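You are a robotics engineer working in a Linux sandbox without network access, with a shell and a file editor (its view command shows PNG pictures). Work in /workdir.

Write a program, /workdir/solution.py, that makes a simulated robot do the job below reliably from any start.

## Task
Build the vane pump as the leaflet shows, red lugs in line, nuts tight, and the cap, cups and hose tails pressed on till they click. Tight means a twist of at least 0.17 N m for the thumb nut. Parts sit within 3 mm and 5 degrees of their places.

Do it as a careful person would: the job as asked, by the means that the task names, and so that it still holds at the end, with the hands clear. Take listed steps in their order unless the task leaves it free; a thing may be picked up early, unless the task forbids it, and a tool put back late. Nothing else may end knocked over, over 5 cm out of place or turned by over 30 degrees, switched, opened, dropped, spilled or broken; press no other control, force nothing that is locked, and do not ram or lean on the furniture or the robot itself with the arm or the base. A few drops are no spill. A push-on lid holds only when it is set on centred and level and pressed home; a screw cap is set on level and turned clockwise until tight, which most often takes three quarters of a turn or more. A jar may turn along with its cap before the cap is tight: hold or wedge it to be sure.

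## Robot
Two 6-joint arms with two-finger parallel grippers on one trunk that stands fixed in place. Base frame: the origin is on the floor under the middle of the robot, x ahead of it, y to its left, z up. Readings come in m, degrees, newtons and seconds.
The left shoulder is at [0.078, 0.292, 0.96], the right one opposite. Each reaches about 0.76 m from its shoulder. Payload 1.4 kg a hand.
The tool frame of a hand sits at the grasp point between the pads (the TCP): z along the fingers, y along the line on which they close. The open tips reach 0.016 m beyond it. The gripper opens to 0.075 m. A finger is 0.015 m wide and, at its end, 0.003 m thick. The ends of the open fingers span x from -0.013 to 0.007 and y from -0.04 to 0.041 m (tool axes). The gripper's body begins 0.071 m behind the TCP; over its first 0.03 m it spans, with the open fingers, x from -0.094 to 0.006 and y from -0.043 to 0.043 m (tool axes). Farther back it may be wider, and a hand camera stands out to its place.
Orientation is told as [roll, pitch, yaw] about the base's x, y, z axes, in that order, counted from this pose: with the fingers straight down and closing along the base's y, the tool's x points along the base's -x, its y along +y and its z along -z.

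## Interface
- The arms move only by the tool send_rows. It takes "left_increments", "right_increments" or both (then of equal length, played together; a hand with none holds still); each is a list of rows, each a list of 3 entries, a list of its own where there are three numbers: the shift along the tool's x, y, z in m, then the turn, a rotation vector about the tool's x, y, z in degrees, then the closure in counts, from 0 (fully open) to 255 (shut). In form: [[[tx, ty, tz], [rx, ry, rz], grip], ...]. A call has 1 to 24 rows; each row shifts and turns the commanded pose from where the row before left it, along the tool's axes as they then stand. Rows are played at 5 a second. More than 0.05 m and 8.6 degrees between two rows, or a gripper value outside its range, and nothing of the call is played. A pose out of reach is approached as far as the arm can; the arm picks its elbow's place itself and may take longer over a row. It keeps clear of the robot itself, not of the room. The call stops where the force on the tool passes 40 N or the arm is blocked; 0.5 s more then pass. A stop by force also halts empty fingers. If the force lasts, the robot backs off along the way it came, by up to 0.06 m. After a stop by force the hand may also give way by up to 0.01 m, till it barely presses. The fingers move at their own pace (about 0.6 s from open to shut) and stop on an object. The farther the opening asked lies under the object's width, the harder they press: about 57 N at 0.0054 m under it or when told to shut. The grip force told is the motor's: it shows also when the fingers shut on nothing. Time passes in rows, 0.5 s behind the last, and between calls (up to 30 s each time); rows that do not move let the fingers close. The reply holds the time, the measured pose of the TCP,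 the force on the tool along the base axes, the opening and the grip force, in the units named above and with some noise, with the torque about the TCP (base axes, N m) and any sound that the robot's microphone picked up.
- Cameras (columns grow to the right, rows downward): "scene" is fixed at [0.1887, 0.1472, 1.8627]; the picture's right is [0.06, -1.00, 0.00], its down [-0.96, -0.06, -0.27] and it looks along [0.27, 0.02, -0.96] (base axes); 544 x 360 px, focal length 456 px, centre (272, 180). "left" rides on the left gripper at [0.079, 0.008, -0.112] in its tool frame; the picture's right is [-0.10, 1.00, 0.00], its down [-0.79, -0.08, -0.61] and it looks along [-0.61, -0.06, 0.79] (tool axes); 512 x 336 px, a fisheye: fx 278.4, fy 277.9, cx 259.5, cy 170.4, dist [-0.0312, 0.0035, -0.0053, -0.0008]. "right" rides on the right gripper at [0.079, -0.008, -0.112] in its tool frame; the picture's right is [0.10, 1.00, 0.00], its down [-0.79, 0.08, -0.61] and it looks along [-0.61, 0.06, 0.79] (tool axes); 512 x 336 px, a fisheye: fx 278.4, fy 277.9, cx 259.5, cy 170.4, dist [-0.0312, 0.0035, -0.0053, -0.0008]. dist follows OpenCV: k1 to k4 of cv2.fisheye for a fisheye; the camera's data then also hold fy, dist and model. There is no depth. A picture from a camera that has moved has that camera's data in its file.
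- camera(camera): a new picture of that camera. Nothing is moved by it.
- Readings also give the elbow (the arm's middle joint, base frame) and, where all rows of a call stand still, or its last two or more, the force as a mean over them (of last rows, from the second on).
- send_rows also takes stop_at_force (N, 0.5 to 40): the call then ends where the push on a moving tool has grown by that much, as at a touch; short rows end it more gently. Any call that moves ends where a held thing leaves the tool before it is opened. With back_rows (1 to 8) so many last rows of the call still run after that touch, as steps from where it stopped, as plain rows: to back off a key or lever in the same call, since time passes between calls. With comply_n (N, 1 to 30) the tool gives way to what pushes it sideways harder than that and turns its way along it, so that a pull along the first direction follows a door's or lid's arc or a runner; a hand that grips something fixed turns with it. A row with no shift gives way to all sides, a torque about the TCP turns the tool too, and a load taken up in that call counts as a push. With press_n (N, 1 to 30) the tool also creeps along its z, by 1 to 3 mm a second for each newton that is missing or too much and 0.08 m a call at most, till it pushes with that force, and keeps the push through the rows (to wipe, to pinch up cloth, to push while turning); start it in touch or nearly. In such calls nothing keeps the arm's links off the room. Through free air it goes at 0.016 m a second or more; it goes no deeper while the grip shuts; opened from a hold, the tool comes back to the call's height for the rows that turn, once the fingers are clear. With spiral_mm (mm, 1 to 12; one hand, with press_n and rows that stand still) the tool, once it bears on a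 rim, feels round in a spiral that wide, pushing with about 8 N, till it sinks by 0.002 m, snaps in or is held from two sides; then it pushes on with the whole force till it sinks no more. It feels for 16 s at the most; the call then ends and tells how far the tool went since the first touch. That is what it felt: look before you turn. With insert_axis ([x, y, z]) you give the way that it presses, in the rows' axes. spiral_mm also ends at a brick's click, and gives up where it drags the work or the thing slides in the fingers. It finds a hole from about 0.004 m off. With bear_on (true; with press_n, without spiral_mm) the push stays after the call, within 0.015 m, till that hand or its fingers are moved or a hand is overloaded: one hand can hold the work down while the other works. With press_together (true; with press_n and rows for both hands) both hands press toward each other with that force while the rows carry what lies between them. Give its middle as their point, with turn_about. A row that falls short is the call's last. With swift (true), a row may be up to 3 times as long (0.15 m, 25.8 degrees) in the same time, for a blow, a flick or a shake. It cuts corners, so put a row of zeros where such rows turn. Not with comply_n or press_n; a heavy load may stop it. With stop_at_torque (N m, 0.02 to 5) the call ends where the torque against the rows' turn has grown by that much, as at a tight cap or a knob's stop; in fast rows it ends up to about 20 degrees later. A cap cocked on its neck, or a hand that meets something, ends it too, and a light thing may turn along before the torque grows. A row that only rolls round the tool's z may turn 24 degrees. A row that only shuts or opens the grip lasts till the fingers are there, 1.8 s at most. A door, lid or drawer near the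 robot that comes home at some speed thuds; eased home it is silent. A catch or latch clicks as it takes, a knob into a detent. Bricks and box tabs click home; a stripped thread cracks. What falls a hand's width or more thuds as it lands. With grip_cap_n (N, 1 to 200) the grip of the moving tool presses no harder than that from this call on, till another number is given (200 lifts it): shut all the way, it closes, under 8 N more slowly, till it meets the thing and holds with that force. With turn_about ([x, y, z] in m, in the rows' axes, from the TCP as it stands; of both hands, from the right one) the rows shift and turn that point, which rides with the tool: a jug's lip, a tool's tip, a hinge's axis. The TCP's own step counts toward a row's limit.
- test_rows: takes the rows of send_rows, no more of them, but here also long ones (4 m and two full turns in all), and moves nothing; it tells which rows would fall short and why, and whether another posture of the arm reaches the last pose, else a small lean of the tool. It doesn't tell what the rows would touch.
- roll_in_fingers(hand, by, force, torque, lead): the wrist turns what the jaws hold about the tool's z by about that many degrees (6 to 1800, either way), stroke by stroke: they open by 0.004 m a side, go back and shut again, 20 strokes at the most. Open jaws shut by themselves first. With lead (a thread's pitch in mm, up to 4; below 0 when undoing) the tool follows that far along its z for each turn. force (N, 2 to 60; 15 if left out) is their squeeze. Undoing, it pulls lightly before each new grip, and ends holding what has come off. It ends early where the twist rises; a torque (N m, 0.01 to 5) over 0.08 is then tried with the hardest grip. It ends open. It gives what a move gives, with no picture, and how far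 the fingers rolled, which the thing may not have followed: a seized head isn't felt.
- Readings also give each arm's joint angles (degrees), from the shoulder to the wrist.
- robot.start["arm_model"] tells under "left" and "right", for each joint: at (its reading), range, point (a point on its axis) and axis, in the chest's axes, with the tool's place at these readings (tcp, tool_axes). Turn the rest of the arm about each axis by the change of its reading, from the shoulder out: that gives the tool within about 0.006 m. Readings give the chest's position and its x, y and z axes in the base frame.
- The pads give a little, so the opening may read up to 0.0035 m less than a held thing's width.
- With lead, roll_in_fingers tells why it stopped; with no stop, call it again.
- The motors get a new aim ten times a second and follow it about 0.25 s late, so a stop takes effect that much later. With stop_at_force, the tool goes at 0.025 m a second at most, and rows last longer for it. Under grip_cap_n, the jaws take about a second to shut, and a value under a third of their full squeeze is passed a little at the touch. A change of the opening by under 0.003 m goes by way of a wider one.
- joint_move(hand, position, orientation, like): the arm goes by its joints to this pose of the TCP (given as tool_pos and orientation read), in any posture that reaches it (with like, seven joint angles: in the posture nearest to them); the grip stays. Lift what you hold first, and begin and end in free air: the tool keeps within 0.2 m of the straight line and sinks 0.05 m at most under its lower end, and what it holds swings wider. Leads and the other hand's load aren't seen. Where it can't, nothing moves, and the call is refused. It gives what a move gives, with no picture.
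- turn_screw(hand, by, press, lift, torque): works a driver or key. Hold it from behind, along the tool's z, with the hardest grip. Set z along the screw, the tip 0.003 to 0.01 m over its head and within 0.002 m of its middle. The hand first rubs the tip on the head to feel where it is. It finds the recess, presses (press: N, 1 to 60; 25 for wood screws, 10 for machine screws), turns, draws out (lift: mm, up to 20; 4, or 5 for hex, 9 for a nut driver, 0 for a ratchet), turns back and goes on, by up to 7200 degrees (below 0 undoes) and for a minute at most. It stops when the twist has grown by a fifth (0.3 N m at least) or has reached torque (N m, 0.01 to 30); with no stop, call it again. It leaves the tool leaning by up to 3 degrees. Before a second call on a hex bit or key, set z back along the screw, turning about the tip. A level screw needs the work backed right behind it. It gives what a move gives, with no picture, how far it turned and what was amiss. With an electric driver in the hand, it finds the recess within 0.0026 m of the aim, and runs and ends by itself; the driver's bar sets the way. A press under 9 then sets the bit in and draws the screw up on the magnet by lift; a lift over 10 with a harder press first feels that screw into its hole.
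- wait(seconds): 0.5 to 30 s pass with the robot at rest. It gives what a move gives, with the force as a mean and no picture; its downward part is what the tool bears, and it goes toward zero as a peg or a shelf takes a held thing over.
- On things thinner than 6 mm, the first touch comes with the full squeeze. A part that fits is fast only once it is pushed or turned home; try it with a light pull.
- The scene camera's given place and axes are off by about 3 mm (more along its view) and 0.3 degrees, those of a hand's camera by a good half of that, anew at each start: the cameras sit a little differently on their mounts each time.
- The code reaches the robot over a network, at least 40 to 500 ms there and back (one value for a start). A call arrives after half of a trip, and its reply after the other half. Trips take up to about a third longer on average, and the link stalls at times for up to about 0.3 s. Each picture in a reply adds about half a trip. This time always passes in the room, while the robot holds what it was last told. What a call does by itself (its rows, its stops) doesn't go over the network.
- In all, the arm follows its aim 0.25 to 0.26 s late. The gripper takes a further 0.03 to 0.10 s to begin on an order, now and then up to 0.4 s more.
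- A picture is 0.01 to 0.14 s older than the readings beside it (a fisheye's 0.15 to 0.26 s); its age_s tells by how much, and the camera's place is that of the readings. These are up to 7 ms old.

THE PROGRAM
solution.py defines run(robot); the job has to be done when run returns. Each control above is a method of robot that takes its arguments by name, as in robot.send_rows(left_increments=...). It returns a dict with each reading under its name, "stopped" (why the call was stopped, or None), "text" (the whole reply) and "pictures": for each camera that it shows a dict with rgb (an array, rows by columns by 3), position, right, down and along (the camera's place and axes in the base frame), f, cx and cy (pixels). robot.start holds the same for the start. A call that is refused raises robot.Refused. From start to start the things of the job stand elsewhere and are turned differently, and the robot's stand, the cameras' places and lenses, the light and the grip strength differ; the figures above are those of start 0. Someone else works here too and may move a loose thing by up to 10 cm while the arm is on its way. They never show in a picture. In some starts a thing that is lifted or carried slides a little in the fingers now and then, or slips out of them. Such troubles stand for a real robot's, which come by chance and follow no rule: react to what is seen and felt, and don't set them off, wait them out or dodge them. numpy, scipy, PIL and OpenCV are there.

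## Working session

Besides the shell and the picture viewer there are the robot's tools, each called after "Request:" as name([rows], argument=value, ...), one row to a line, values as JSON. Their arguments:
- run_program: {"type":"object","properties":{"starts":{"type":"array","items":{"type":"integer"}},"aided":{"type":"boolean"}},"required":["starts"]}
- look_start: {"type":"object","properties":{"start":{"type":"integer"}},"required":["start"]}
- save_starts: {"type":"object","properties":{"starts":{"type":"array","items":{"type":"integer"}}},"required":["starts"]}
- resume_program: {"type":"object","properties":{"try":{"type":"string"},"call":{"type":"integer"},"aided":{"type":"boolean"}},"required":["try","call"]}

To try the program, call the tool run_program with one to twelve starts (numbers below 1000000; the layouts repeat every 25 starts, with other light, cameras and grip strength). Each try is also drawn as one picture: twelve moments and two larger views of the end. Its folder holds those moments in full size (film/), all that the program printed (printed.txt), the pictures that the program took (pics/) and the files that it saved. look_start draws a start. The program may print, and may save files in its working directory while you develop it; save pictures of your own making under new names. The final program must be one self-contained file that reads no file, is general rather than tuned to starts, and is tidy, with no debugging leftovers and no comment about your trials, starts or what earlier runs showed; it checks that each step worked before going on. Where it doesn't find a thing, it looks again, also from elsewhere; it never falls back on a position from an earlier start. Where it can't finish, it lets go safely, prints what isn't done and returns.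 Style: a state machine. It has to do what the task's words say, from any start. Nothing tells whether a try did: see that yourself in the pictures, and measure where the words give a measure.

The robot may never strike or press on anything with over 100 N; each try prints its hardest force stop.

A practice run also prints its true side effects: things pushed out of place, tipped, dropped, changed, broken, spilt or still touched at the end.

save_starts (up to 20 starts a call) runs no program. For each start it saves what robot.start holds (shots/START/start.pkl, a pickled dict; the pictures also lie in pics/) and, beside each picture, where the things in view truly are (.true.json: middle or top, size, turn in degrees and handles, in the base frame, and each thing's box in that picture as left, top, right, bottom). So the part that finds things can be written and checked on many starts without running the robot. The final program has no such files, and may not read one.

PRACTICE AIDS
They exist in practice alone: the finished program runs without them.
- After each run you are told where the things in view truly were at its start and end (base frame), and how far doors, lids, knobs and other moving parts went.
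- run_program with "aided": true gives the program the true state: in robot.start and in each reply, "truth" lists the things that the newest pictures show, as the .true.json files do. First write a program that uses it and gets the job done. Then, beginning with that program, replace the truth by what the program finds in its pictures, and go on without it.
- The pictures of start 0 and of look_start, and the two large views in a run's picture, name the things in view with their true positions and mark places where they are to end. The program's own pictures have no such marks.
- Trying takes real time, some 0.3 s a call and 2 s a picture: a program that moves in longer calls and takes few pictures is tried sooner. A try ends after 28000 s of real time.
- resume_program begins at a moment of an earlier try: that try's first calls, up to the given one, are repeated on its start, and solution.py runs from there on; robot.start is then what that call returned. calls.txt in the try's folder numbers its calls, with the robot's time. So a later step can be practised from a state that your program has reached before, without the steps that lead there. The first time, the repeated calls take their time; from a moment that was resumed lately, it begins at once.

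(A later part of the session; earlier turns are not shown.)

Request:
run_program(starts=[50,51,53,54,56,57,58,62,64,66,72,73], aided=true)

```text
start 50: the program ran to its end; ended at 1698 s after 817 calls; force stops 0; side effects: none; picture: runs/048_start50/film.png
truly, at the start (base frame, m): slotted rotor middle [0.38, 0.406, 0.755], turned 87.0 degrees; cylinder ring middle [0.573, 0.311, 0.755], turned 90.0 degrees; end plate middle [0.614, 0.49, 0.75], turned 84.0 degrees; carbon vane middle [0.509, 0.499, 0.763], turned -24.0 degrees; carbon vane middle [0.496, 0.47, 0.763], turned -24.0 degrees; carbon vane middle [0.483, 0.441, 0.763], turned -24.0 degrees; carbon vane middle [0.47, 0.411, 0.763], turned -24.0 degrees; dowel pin middle [0.328, -0.127, 0.754], turned 2.0 degrees; dowel pin middle [0.619, -0.174, 0.754], turned -110.0 degrees; ball bearing middle [0.696, -0.121, 0.744], turned -163.0 degrees; felt filter middle [0.398, 0.053, 0.753], turned -117.0 degrees; felt filter middle [0.691, -0.173, 0.753], turned -151.0 degrees; thumb nut middle [0.525, -0.23, 0.751], turned -92.0 degrees; thumb nut middle [0.557, -0.158, 0.752], turned -34.0 degrees; thumb nut middle [0.473, -0.068, 0.769], turned 138.0 degrees; blue hose tail middle [0.453, 0.116, 0.761], turned -90.0 degrees
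truly, at the end (base frame, m): cylinder ring middle [0.547, 0.095, 0.807], turned -90.0 degrees; end plate middle [0.547, 0.096, 0.832], turned -90.0 degrees; thumb nut middle [0.53, 0.059, 0.842], turned -62.0 degrees; thumb nut middle [0.53, 0.131, 0.842], turned -11.0 degrees; thumb nut middle [0.592, 0.095, 0.842], turned 135.0 degrees; blue hose tail middle [0.513, 0.183, 0.768], turned -85.0 degrees; red hose tail middle [0.513, 0.007, 0.768], turned 177.0 degrees; bearing cap middle [0.547, 0.096, 0.848], turned 158.0 degrees; filter cup middle [0.565, 0.007, 0.785], turned -153.0 degrees; filter cup middle [0.565, 0.183, 0.785], turned -150.0 degrees; vane rack middle [0.488, 0.453, 0.748], turned -113.0 degrees; knurled nut middle [0.447, 0.595, 0.75], turned -90.0 degrees; parts board middle [0.467, -0.16, 0.753], turned -90.0 degrees; knurled nut middle [0.512, 0.595, 0.75], turned -90.0 degrees; spacer collar middle [0.447, 0.66, 0.747], turned -44.0 degrees
fitted 20 calls 817 real 2272

start 51: the program ran to its end; ended at 891 s after 452 calls; force stops 5, the hardest at 40 N; side effects: none; picture: runs/048_start51/film.png
truly, at the start (base frame, m): slotted rotor middle [0.558, 0.374, 0.755], turned 88.0 degrees; cylinder ring middle [0.593, 0.244, 0.755], turned 16.0 degrees; end plate middle [0.8, 0.329, 0.75], turned 80.0 degrees; carbon vane middle [0.44, 0.425, 0.763], turned -19.0 degrees; carbon vane middle [0.429, 0.394, 0.763], turned -19.0 degrees; carbon vane middle [0.419, 0.364, 0.763], turned -19.0 degrees; carbon vane middle [0.408, 0.334, 0.763], turned -19.0 degrees; ball bearing middle [0.555, -0.12, 0.744], turned -76.0 degrees; felt filter middle [0.391, 0.062, 0.753], turned 162.0 degrees; felt filter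 middle [0.586, -0.205, 0.753], turned -99.0 degrees; thumb nut middle [0.387, -0.236, 0.752], turned 112.0 degrees; thumb nut middle [0.395, 0.12, 0.752], turned -80.0 degrees; thumb nut middle [0.392, -0.308, 0.752], turned 162.0 degrees; blue hose tail middle [0.559, -0.352, 0.761], turned 70.0 degrees; red hose tail middle [0.447, 0.084, 0.761], turned 15.0 degrees; bearing cap middle [0.363, -0.009, 0.757], turned 7.0 degrees
truly, at the end (base frame, m): slotted rotor middle [0.547, 0.046, 0.807], turned 0.0 degrees; cylinder ring middle [0.547, 0.046, 0.807], turned -90.0 degrees; end plate middle [0.808, 0.332, 0.75], turned 82.0 degrees; ball bearing middle [0.555, -0.12, 0.744], turned -76.0 degrees; felt filter middle [0.391, 0.062, 0.753], turned 162.0 degrees; felt filter middle [0.586, -0.205, 0.753], turned -99.0 degrees; thumb nut middle [0.387, -0.236, 0.752], turned 112.0 degrees; thumb nut middle [0.395, 0.12, 0.752], turned -80.0 degrees; thumb nut middle [0.392, -0.308, 0.752], turned 162.0 degrees; blue hose tail middle [0.559, -0.352, 0.761], turned 70.0 degrees; red hose tail middle [0.447, 0.084, 0.761], turned 15.0 degrees; bearing cap middle [0.363, -0.009, 0.757], turned 7.0 degrees; filter cup middle [0.678, 0.111, 0.76], turned -26.0 degrees; filter cup middle [0.649, 0.05, 0.76], turned -175.0 degrees; vane rack middle [0.425, 0.379, 0.748], turned -110.0 degrees; knurled nut middle [0.447, 0.545, 0.75], turned -90.0 degrees
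fitted 8 calls 452 real 976

start 53: the program ran to its end; ended at 1688 s after 760 calls; force stops 0; side effects: none; picture: runs/048_start53/film.png
truly, at the start (base frame, m): slotted rotor middle [0.571, -0.071, 0.755], turned -118.0 degrees; cylinder ring middle [0.461, 0.159, 0.755], turned -113.0 degrees; end plate middle [0.485, 0.337, 0.75], turned -75.0 degrees; carbon vane middle [0.319, 0.227, 0.763], turned -18.0 degrees; carbon vane middle [0.309, 0.196, 0.763], turned -18.0 degrees; carbon vane middle [0.299, 0.166, 0.763], turned -18.0 degrees; carbon vane middle [0.289, 0.136, 0.763], turned -18.0 degrees; dowel pin middle [0.431, -0.425, 0.754], turned -153.0 degrees; dowel pin middle [0.362, -0.064, 0.754], turned 48.0 degrees; ball bearing middle [0.292, 0.025, 0.744], turned 28.0 degrees; felt filter middle [0.325, -0.076, 0.753], turned -150.0 degrees; felt filter middle [0.567, -0.254, 0.753], turned 122.0 degrees; thumb nut middle [0.341, -0.156, 0.752], turned 29.0 degrees; thumb nut middle [0.378, -0.393, 0.769], turned 154.0 degrees; thumb nut middle [0.45, -0.216, 0.752], turned -42.0 degrees; blue hose tail middle [0.529, -0.354, 0.761], turned -152.0 degrees
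truly, at the end (base frame, m): cylinder ring middle [0.447, -0.055, 0.807], turned -90.0 degrees; end plate middle [0.448, -0.055, 0.832], turned -90.0 degrees; felt filter middle [0.464, 0.033, 0.785], turned -123.0 degrees; thumb nut middle [0.43, -0.019, 0.842], turned 32.0 degrees; thumb nut middle [0.492, -0.055, 0.842], turned -168.0 degrees; thumb nut middle [0.43, -0.091, 0.842], turned -22.0 degrees; blue hose tail middle [0.413, 0.033, 0.768], turned -77.0 degrees; red hose tail middle [0.413, -0.143, 0.768], turned 158.0 degrees; bearing cap middle [0.447, -0.055, 0.848], turned -27.0 degrees; filter cup middle [0.465, 0.033, 0.785], turned 148.0 degrees; filter cup middle [0.465, -0.143, 0.785], turned -171.0 degrees; knurled nut middle [0.347, 0.445, 0.75], turned -90.0 degrees; parts board middle [0.362, -0.32, 0.753], turned -90.0 degrees; knurled nut middle [0.412, 0.445, 0.75], turned -90.0 degrees; spacer collar middle [0.347, 0.51, 0.747], turned -44.0 degrees; vane rack middle [0.304, 0.183, 0.748], turned -108.0 degrees
fitted 20 calls 760 real 2186

start 54: the program ran to its end; ended at 1068 s after 576 calls; force stops 0; side effects: none; picture: runs/048_start54/film.png
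truly, at the start (base frame, m): slotted rotor middle [0.355, 0.185, 0.755], turned -174.0 degrees; cylinder ring middle [0.639, 0.183, 0.755], turned -111.0 degrees; end plate middle [0.668, 0.337, 0.75], turned 171.0 degrees; carbon vane middle [0.466, 0.271, 0.763], turned 17.0 degrees; carbon vane middle [0.475, 0.24, 0.763], turned 17.0 degrees; carbon vane middle [0.485, 0.21, 0.763], turned 17.0 degrees; carbon vane middle [0.494, 0.179, 0.763], turned 17.0 degrees; dowel pin middle [0.595, -0.195, 0.754], turned -24.0 degrees; dowel pin middle [0.429, -0.139, 0.754], turned 84.0 degrees; ball bearing middle [0.35, -0.342, 0.744], turned 58.0 degrees; felt filter middle [0.62, -0.394, 0.753], turned -137.0 degrees; felt filter middle [0.703, -0.12, 0.753], turned -61.0 degrees; thumb nut middle [0.365, -0.273, 0.752], turned -146.0 degrees; thumb nut middle [0.402, -0.186, 0.752], turned -33.0 degrees; thumb nut middle [0.705, -0.347, 0.752], turned 47.0 degrees; blue hose tail middle [0.498, -0.475, 0.75], turned 5.0 degrees
truly, at the end (base frame, m): slotted rotor middle [0.548, -0.055, 0.807], turned 180.0 degrees; cylinder ring middle [0.538, -0.037, 0.827], turned 82.0 degrees; end plate middle [0.668, 0.337, 0.75], turned 171.0 degrees; carbon vane middle [0.466, 0.271, 0.763], turned 17.0 degrees; carbon vane middle [0.475, 0.24, 0.763], turned 17.0 degrees; carbon vane middle [0.485, 0.21, 0.763], turned 17.0 degrees; carbon vane middle [0.494, 0.179, 0.763], turned 17.0 degrees; ball bearing middle [0.35, -0.342, 0.744], turned 58.0 degrees; felt filter middle [0.62, -0.394, 0.753], turned -137.0 degrees; felt filter middle [0.703, -0.12, 0.753], turned -61.0 degrees; thumb nut middle [0.365, -0.273, 0.752], turned -146.0 degrees; thumb nut middle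 [0.402, -0.186, 0.752], turned -33.0 degrees; thumb nut middle [0.705, -0.347, 0.752], turned 47.0 degrees; blue hose tail middle [0.498, -0.475, 0.75], turned 5.0 degrees; red hose tail middle [0.455, -0.461, 0.761], turned -93.0 degrees; bearing cap middle [0.395, 0.007, 0.757], turned -143.0 degrees
fitted 3 calls 576 real 1258

start 56: the program ran to its end; ended at 1882 s after 961 calls; force stops 1, the hardest at 40 N; side effects: none; picture: runs/048_start56/film.png
truly, at the start (base frame, m): slotted rotor middle [0.573, 0.425, 0.755], turned 15.0 degrees; cylinder ring middle [0.598, 0.294, 0.755], turned -99.0 degrees; end plate middle [0.339, 0.367, 0.75], turned -29.0 degrees; carbon vane middle [0.454, 0.419, 0.763], turned -6.0 degrees; carbon vane middle [0.451, 0.387, 0.763], turned -6.0 degrees; carbon vane middle [0.448, 0.355, 0.763], turned -6.0 degrees; carbon vane middle [0.445, 0.324, 0.763], turned -6.0 degrees; dowel pin middle [0.384, -0.015, 0.754], turned -88.0 degrees; dowel pin middle [0.429, -0.066, 0.754], turned 88.0 degrees; ball bearing middle [0.715, -0.25, 0.744], turned 84.0 degrees; felt filter middle [0.437, 0.079, 0.753], turned -46.0 degrees; felt filter middle [0.346, -0.33, 0.753], turned 43.0 degrees; thumb nut middle [0.358, -0.162, 0.752], turned 130.0 degrees; thumb nut middle [0.367, -0.256, 0.752], turned -41.0 degrees; thumb nut middle [0.465, -0.36, 0.752], turned -170.0 degrees; blue hose tail middle [0.654, -0.064, 0.761], turned -161.0 degrees
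truly, at the end (base frame, m): cylinder ring middle [0.547, 0.045, 0.807], turned -90.0 degrees; end plate middle [0.547, 0.045, 0.832], turned -90.0 degrees; thumb nut middle [0.53, 0.081, 0.842], turned 147.0 degrees; thumb nut middle [0.53, 0.009, 0.842], turned -4.0 degrees; thumb nut middle [0.592, 0.045, 0.842], turned -129.0 degrees; blue hose tail middle [0.513, 0.133, 0.768], turned -116.0 degrees; red hose tail middle [0.513, -0.043, 0.768], turned -177.0 degrees; bearing cap middle [0.546, 0.045, 0.848], turned 131.0 degrees; filter cup middle [0.565, 0.133, 0.785], turned 91.0 degrees; filter cup middle [0.565, -0.043, 0.785], turned -166.0 degrees; vane rack middle [0.45, 0.371, 0.748], turned -96.0 degrees; parts board middle [0.467, -0.21, 0.753], turned -90.0 degrees; spacer collar middle [0.447, 0.61, 0.747], turned -44.0 degrees; spacer collar middle [0.447, 0.67, 0.747], turned -67.0 degrees; guide roller middle [0.582, 0.545, 0.76], turned -90.0 degrees
fitted 20 calls 961 real 2507

start 57: the program ran to its end; ended at 1873 s after 782 calls; force stops 0; side effects: none; picture: runs/048_start57/film.png
truly, at the start (base frame, m): slotted rotor middle [0.413, 0.169, 0.755], turned 88.0 degrees; cylinder ring middle [0.573, 0.182, 0.755], turned 89.0 degrees; end plate middle [0.517, 0.352, 0.75], turned 126.0 degrees; carbon vane middle [0.389, 0.35, 0.763], turned -22.0 degrees; carbon vane middle [0.377, 0.32, 0.763], turned -22.0 degrees; carbon vane middle [0.365, 0.291, 0.763], turned -22.0 degrees; carbon vane middle [0.353, 0.261, 0.763], turned -22.0 degrees; dowel pin middle [0.516, -0.278, 0.754], turned 31.0 degrees; ball bearing middle [0.613, -0.144, 0.744], turned 7.0 degrees; felt filter middle [0.355, -0.118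, 0.753], turned -31.0 degrees; felt filter middle [0.657, -0.374, 0.753], turned -53.0 degrees; thumb nut middle [0.381, -0.033, 0.752], turned -33.0 degrees; thumb nut middle [0.354, 0.066, 0.752], turned 95.0 degrees; thumb nut middle [0.442, -0.211, 0.769], turned -167.0 degrees; blue hose tail middle [0.706, -0.331, 0.761], turned 69.0 degrees; red hose tail middle [0.401, -0.424, 0.761], turned 0.0 degrees
truly, at the end (base frame, m): cylinder ring middle [0.497, -0.005, 0.807], turned -90.0 degrees; end plate middle [0.498, -0.004, 0.832], turned -90.0 degrees; thumb nut middle [0.542, -0.005, 0.842], turned -26.0 degrees; thumb nut middle [0.48, 0.031, 0.842], turned 71.0 degrees; thumb nut middle [0.48, -0.041, 0.842], turned -136.0 degrees; blue hose tail middle [0.463, 0.083, 0.768], turned 70.0 degrees; red hose tail middle [0.463, -0.093, 0.768], turned 57.0 degrees; bearing cap middle [0.497, -0.004, 0.848], turned -105.0 degrees; filter cup middle [0.515, -0.093, 0.785], turned 66.0 degrees; filter cup middle [0.515, 0.083, 0.785], turned -147.0 degrees; vane rack middle [0.371, 0.305, 0.748], turned -111.0 degrees; parts board middle [0.417, -0.26, 0.753], turned -90.0 degrees; guide roller middle [0.532, 0.495, 0.76], turned -90.0 degrees; spacer collar middle [0.397, 0.62, 0.747], turned -67.0 degrees; spacer collar middle [0.462, 0.62, 0.747], turned 2.0 degrees; spacer collar middle [0.397, 0.68, 0.747], turned -90.0 degrees
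fitted 20 calls 782 real 2407

start 58: the program ran to its end; ended at 2047 s after 1029 calls; force stops 0; side effects: none; picture: runs/048_start58/film.png
truly, at the start (base frame, m): slotted rotor middle [0.29, 0.149, 0.755], turned -122.0 degrees; cylinder ring middle [0.506, 0.204, 0.755], turned 42.0 degrees; end plate middle [0.534, 0.39, 0.75], turned 58.0 degrees; carbon vane middle [0.314, 0.379, 0.763], turned 19.0 degrees; carbon vane middle [0.324, 0.349, 0.763], turned 19.0 degrees; carbon vane middle [0.335, 0.319, 0.763], turned 19.0 degrees; carbon vane middle [0.346, 0.288, 0.763], turned 19.0 degrees; dowel pin middle [0.615, 0.005, 0.754], turned -174.0 degrees; dowel pin middle [0.669, -0.3, 0.754], turned -12.0 degrees; ball bearing middle [0.28, -0.211, 0.744], turned 62.0 degrees; felt filter middle [0.338, 0.023, 0.753], turned 67.0 degrees; felt filter middle [0.595, -0.118, 0.753], turned 33.0 degrees; thumb nut middle [0.545, 0.089, 0.752], turned -124.0 degrees; thumb nut middle [0.429, -0.227, 0.752], turned -114.0 degrees; thumb nut middle [0.548, -0.313, 0.752], turned 117.0 degrees; blue hose tail middle [0.599, -0.252, 0.761], turned 88.0 degrees
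truly, at the end (base frame, m): cylinder ring middle [0.447, -0.005, 0.807], turned -90.0 degrees; end plate middle [0.447, -0.004, 0.832], turned -90.0 degrees; thumb nut middle [0.492, -0.005, 0.842], turned -150.0 degrees; thumb nut middle [0.43, -0.041, 0.842], turned -70.0 degrees; thumb nut middle [0.43, 0.031, 0.842], turned 112.0 degrees; blue hose tail middle [0.413, 0.083, 0.768], turned 60.0 degrees; red hose tail middle [0.413, -0.093, 0.768], turned -53.0 degrees; bearing cap middle [0.447, -0.004, 0.848], turned 167.0 degrees; filter cup middle [0.465, -0.093, 0.785], turned 160.0 degrees; filter cup middle [0.465, 0.083, 0.785], turned 18.0 degrees; vane rack middle [0.329, 0.335, 0.748], turned -71.0 degrees; knurled nut middle [0.347, 0.495, 0.75], turned -90.0 degrees; parts board middle [0.367, -0.26, 0.753], turned -90.0 degrees; knurled nut middle [0.412, 0.495, 0.75], turned -90.0 degrees; guide roller middle [0.482, 0.495, 0.76], turned -90.0 degrees; spacer collar middle [0.412, 0.56, 0.747], turned 25.0 degrees
fitted 20 calls 1029 real 2635

start 62: the program ran to its end; ended at 2248 s after 985 calls; force stops 1, the hardest at 40 N; side effects: none; picture: runs/048_start62/film.png
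truly, at the start (base frame, m): slotted rotor middle [0.365, 0.248, 0.755], turned 78.0 degrees; cylinder ring middle [0.566, 0.304, 0.755], turned 159.0 degrees; end plate middle [0.572, 0.489, 0.75], turned -169.0 degrees; carbon vane middle [0.384, 0.472, 0.763], turned 6.0 degrees; carbon vane middle [0.388, 0.44, 0.763], turned 6.0 degrees; carbon vane middle [0.391, 0.408, 0.763], turned 6.0 degrees; carbon vane middle [0.394, 0.376, 0.763], turned 6.0 degrees; dowel pin middle [0.525, -0.2, 0.754], turned -108.0 degrees; ball bearing middle [0.756, -0.19, 0.744], turned 9.0 degrees; felt filter middle [0.33, -0.215, 0.753], turned 169.0 degrees; felt filter middle [0.62, -0.198, 0.753], turned -54.0 degrees; thumb nut middle [0.367, 0.095, 0.752], turned 8.0 degrees; thumb nut middle [0.551, -0.267, 0.752], turned -11.0 degrees; thumb nut middle [0.33, 0.053, 0.752], turned 80.0 degrees; blue hose tail middle [0.662, -0.267, 0.761], turned 80.0 degrees; red hose tail middle [0.499, -0.144, 0.761], turned -6.0 degrees
truly, at the end (base frame, m): cylinder ring middle [0.497, 0.095, 0.807], turned -90.0 degrees; end plate middle [0.497, 0.095, 0.832], turned -90.0 degrees; thumb nut middle [0.48, 0.131, 0.842], turned 26.0 degrees; thumb nut middle [0.48, 0.059, 0.842], turned 25.0 degrees; thumb nut middle [0.542, 0.095, 0.842], turned 103.0 degrees; blue hose tail middle [0.463, 0.183, 0.768], turned 95.0 degrees; red hose tail middle [0.463, 0.007, 0.768], turned 137.0 degrees; bearing cap middle [0.496, 0.095, 0.848], turned 27.0 degrees; filter cup middle [0.515, 0.183, 0.785], turned -116.0 degrees; filter cup middle [0.515, 0.007, 0.785], turned -117.0 degrees; vane rack middle [0.389, 0.423, 0.748], turned -84.0 degrees; knurled nut middle [0.397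, 0.595, 0.75], turned -90.0 degrees; parts board middle [0.417, -0.16, 0.753], turned -90.0 degrees; knurled nut middle [0.462, 0.595, 0.75], turned -90.0 degrees; spacer collar middle [0.397, 0.66, 0.747], turned -44.0 degrees; guide roller middle [0.532, 0.595, 0.76], turned -90.0 degrees
fitted 20 calls 985 real 2780

start 64: the program ran to its end; ended at 1577 s after 747 calls; force stops 1, the hardest at 40 N; side effects: none; picture: runs/048_start64/film.png
truly, at the start (base frame, m): slotted rotor middle [0.619, 0.081, 0.755], turned -173.0 degrees; cylinder ring middle [0.53, 0.211, 0.755], turned -90.0 degrees; end plate middle [0.604, 0.345, 0.75], turned -20.0 degrees; carbon vane middle [0.358, 0.252, 0.763], turned 30.0 degrees; carbon vane middle [0.374, 0.225, 0.763], turned 30.0 degrees; carbon vane middle [0.391, 0.197, 0.763], turned 30.0 degrees; carbon vane middle [0.407, 0.17, 0.763], turned 30.0 degrees; dowel pin middle [0.523, -0.356, 0.758], turned 84.0 degrees; dowel pin middle [0.413, -0.148, 0.754], turned 39.0 degrees; ball bearing middle [0.344, 0.078, 0.744], turned 177.0 degrees; felt filter middle [0.613, -0.119, 0.753], turned 101.0 degrees; felt filter middle [0.607, -0.012, 0.753], turned -137.0 degrees; thumb nut middle [0.343, -0.065, 0.752], turned 67.0 degrees; thumb nut middle [0.545, -0.254, 0.769], turned -174.0 degrees; thumb nut middle [0.345, -0.386, 0.752], turned 30.0 degrees; blue hose tail middle [0.391, 0.033, 0.761], turned -88.0 degrees
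truly, at the end (base frame, m): cylinder ring middle [0.497, -0.005, 0.807], turned -90.0 degrees; end plate middle [0.497, -0.005, 0.832], turned -90.0 degrees; thumb nut middle [0.542, -0.005, 0.842], turned 43.0 degrees; thumb nut middle [0.48, -0.041, 0.842], turned -150.0 degrees; thumb nut middle [0.48, 0.031, 0.842], turned 79.0 degrees; blue hose tail middle [0.463, 0.083, 0.768], turned -83.0 degrees; red hose tail middle [0.463, -0.093, 0.768], turned -120.0 degrees; bearing cap middle [0.497, -0.005, 0.848], turned -61.0 degrees; filter cup middle [0.515, 0.083, 0.785], turned 106.0 degrees; filter cup middle [0.515, -0.093, 0.785], turned -42.0 degrees; knurled nut middle [0.397, 0.495, 0.75], turned -90.0 degrees; vane rack middle [0.382, 0.211, 0.748], turned -60.0 degrees; knurled nut middle [0.462, 0.495, 0.75], turned -90.0 degrees; spacer collar middle [0.397, 0.56, 0.747], turned -44.0 degrees; parts board middle [0.523, -0.284, 0.753], turned -107.0 degrees; spacer collar middle [0.462, 0.56, 0.747], turned 25.0 degrees
fitted 20 calls 747 real 2110

start 66: the program ran to its end; ended at 1768 s after 873 calls; force stops 0; side effects: none; picture: runs/048_start66/film.png
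truly, at the start (base frame, m): slotted rotor middle [0.418, 0.094, 0.755], turned 154.0 degrees; cylinder ring middle [0.588, 0.167, 0.755], turned -9.0 degrees; end plate middle [0.577, 0.32, 0.75], turned 25.0 degrees; carbon vane middle [0.353, 0.279, 0.763], turned 16.0 degrees; carbon vane middle [0.362, 0.248, 0.763], turned 16.0 degrees; carbon vane middle [0.371, 0.217, 0.763], turned 16.0 degrees; carbon vane middle [0.379, 0.186, 0.763], turned 16.0 degrees; ball bearing middle [0.677, -0.396, 0.744], turned -91.0 degrees; felt filter middle [0.343, -0.374, 0.753], turned 165.0 degrees; felt filter middle [0.778, -0.425, 0.753], turned -128.0 degrees; thumb nut middle [0.387, -0.292, 0.752], turned -78.0 degrees; thumb nut middle [0.401, -0.053, 0.752], turned 120.0 degrees; thumb nut middle [0.425, -0.243, 0.769], turned -112.0 degrees; blue hose tail middle [0.423, -0.131, 0.761], turned -59.0 degrees; red hose tail middle [0.58, -0.26, 0.761], turned -87.0 degrees; bearing cap middle [0.72, -0.244, 0.757], turned -174.0 degrees
truly, at the end (base frame, m): cylinder ring middle [0.547, -0.054, 0.807], turned -90.0 degrees; end plate middle [0.547, -0.055, 0.832], turned -90.0 degrees; felt filter middle [0.565, 0.034, 0.785], turned -165.0 degrees; felt filter middle [0.784, -0.423, 0.753], turned -136.0 degrees; thumb nut middle [0.592, -0.055, 0.842], turned -56.0 degrees; thumb nut middle [0.53, -0.019, 0.842], turned 108.0 degrees; thumb nut middle [0.53, -0.091, 0.842], turned -76.0 degrees; blue hose tail middle [0.423, -0.131, 0.761], turned -59.0 degrees; red hose tail middle [0.58, -0.26, 0.761], turned -87.0 degrees; bearing cap middle [0.547, -0.055, 0.848], turned -144.0 degrees; filter cup middle [0.381, -0.005, 0.76], turned 178.0 degrees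; filter cup middle [0.648, -0.31, 0.76], turned -82.0 degrees; vane rack middle [0.367, 0.231, 0.748], turned -74.0 degrees; parts board middle [0.46, -0.326, 0.753], turned -90.0 degrees; spacer collar middle [0.447, 0.51, 0.747], turned -44.0 degrees; knurled nut middle [0.512, 0.445, 0.75], turned -90.0 degrees
fitted 15 calls 873 real 2265

start 72: the program ran to its end; ended at 1781 s after 846 calls; force stops 0; side effects: none; picture: runs/048_start72/film.png
truly, at the start (base frame, m): slotted rotor middle [0.417, 0.218, 0.755], turned -109.0 degrees; cylinder ring middle [0.576, 0.307, 0.755], turned -89.0 degrees; end plate middle [0.667, 0.485, 0.75], turned -29.0 degrees; carbon vane middle [0.472, 0.486, 0.763], turned -24.0 degrees; carbon vane middle [0.458, 0.457, 0.763], turned -24.0 degrees; carbon vane middle [0.445, 0.427, 0.763], turned -24.0 degrees; carbon vane middle [0.432, 0.398, 0.763], turned -24.0 degrees; dowel pin middle [0.641, -0.168, 0.754], turned 90.0 degrees; dowel pin middle [0.688, -0.163, 0.754], turned -92.0 degrees; ball bearing middle [0.349, 0.023, 0.744], turned -102.0 degrees; felt filter middle [0.696, 0.086, 0.753], turned -85.0 degrees; felt filter middle [0.705, -0.278, 0.753], turned 173.0 degrees; thumb nut middle [0.678, 0.019, 0.752], turned -132.0 degrees; thumb nut middle [0.46, -0.293, 0.752], turned -65.0 degrees; thumb nut middle [0.395, -0.051, 0.752], turned 95.0 degrees; blue hose tail middle [0.358, 0.071, 0.761], turned 123.0 degrees
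truly, at the end (base frame, m): cylinder ring middle [0.547, 0.095, 0.807], turned -90.0 degrees; end plate middle [0.547, 0.096, 0.832], turned -90.0 degrees; thumb nut middle [0.53, 0.059, 0.842], turned -127.0 degrees; thumb nut middle [0.53, 0.131, 0.842], turned -27.0 degrees; thumb nut middle [0.592, 0.095, 0.842], turned 112.0 degrees; blue hose tail middle [0.513, 0.183, 0.768], turned 139.0 degrees; red hose tail middle [0.513, 0.007, 0.768], turned 173.0 degrees; bearing cap middle [0.546, 0.096, 0.848], turned -114.0 degrees; filter cup middle [0.565, 0.007, 0.785], turned 75.0 degrees; filter cup middle [0.565, 0.183, 0.785], turned -62.0 degrees; vane rack middle [0.452, 0.443, 0.748], turned -114.0 degrees; knurled nut middle [0.447, 0.595, 0.75], turned -90.0 degrees; parts board middle [0.467, -0.16, 0.753], turned -90.0 degrees; knurled nut middle [0.512, 0.595, 0.75], turned -90.0 degrees; spacer collar middle [0.447, 0.66, 0.747], turned -44.0 degrees
fitted 20 calls 846 real 2321

start 73: the program ran to its end; ended at 1483 s after 747 calls; force stops 0; side effects: none; picture: runs/048_start73/film.png
truly, at the start (base frame, m): slotted rotor middle [0.319, 0.173, 0.755], turned -5.0 degrees; cylinder ring middle [0.504, 0.204, 0.755], turned 86.0 degrees; end plate middle [0.662, 0.345, 0.75], turned -47.0 degrees; carbon vane middle [0.507, 0.4, 0.763], turned -38.0 degrees; carbon vane middle [0.487, 0.375, 0.763], turned -38.0 degrees; carbon vane middle [0.467, 0.35, 0.763], turned -38.0 degrees; carbon vane middle [0.448, 0.325, 0.763], turned -38.0 degrees; dowel pin middle [0.365, 0.078, 0.754], turned -177.0 degrees; dowel pin middle [0.517, -0.315, 0.754], turned 128.0 degrees; ball bearing middle [0.306, -0.064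, 0.744], turned -156.0 degrees; felt filter middle [0.606, -0.452, 0.753], turned 23.0 degrees; felt filter middle [0.302, -0.118, 0.753], turned -171.0 degrees; thumb nut middle [0.475, -0.168, 0.752], turned 172.0 degrees; thumb nut middle [0.393, -0.108, 0.752], turned 0.0 degrees; thumb nut middle [0.437, -0.417, 0.752], turned 80.0 degrees; blue hose tail middle [0.379, -0.028, 0.761], turned -96.0 degrees
truly, at the end (base frame, m): cylinder ring middle [0.497, -0.005, 0.807], turned -90.0 degrees; end plate middle [0.497, -0.005, 0.832], turned -90.0 degrees; ball bearing middle [0.306, -0.064, 0.744], turned -156.0 degrees; felt filter middle [0.606, -0.452, 0.753], turned 23.0 degrees; felt filter middle [0.302, -0.118, 0.753], turned -171.0 degrees; thumb nut middle [0.48, 0.031, 0.842], turned -152.0 degrees; thumb nut middle [0.591, 0.171, 0.752], turned 42.0 degrees; thumb nut middle [0.542, -0.005, 0.842], turned 116.0 degrees; blue hose tail middle [0.379, -0.028, 0.761], turned -96.0 degrees; red hose tail middle [0.624, -0.197, 0.761], turned -145.0 degrees; bearing cap middle [0.555, -0.208, 0.757], turned -15.0 degrees; filter cup middle [0.606, -0.11, 0.76], turned 134.0 degrees; filter cup middle [0.629, -0.267, 0.76], turned -91.0 degrees; parts board middle [0.417, -0.26, 0.753], turned -90.0 degrees; vane rack middle [0.476, 0.361, 0.748], turned -128.0 degrees; knurled nut middle [0.462, 0.495, 0.75], turned -90.0 degrees
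fitted 11 calls 747 real 1843
```

```bash
cd /workdir; wc -l src/*.py; ls runs | tail -15
```

```text
    20 src/00_head.py
   433 src/10_geo.py
   376 src/20_arm.py
   184 src/30_parts.py
    38 src/35_seats.py
    96 src/40_cal.py
    74 src/45_find.py
   239 src/47_things.py
   277 src/50_plan.py
   329 src/60_hand.py
   376 src/70_job.py
    45 src/90_dbg.py
  2487 total
047_start21
047_start3
047_start8
048_start50
048_start51
048_start53
048_start54
048_start56
048_start57
048_start58
048_start62
048_start64
048_start66
048_start72
048_start73
```

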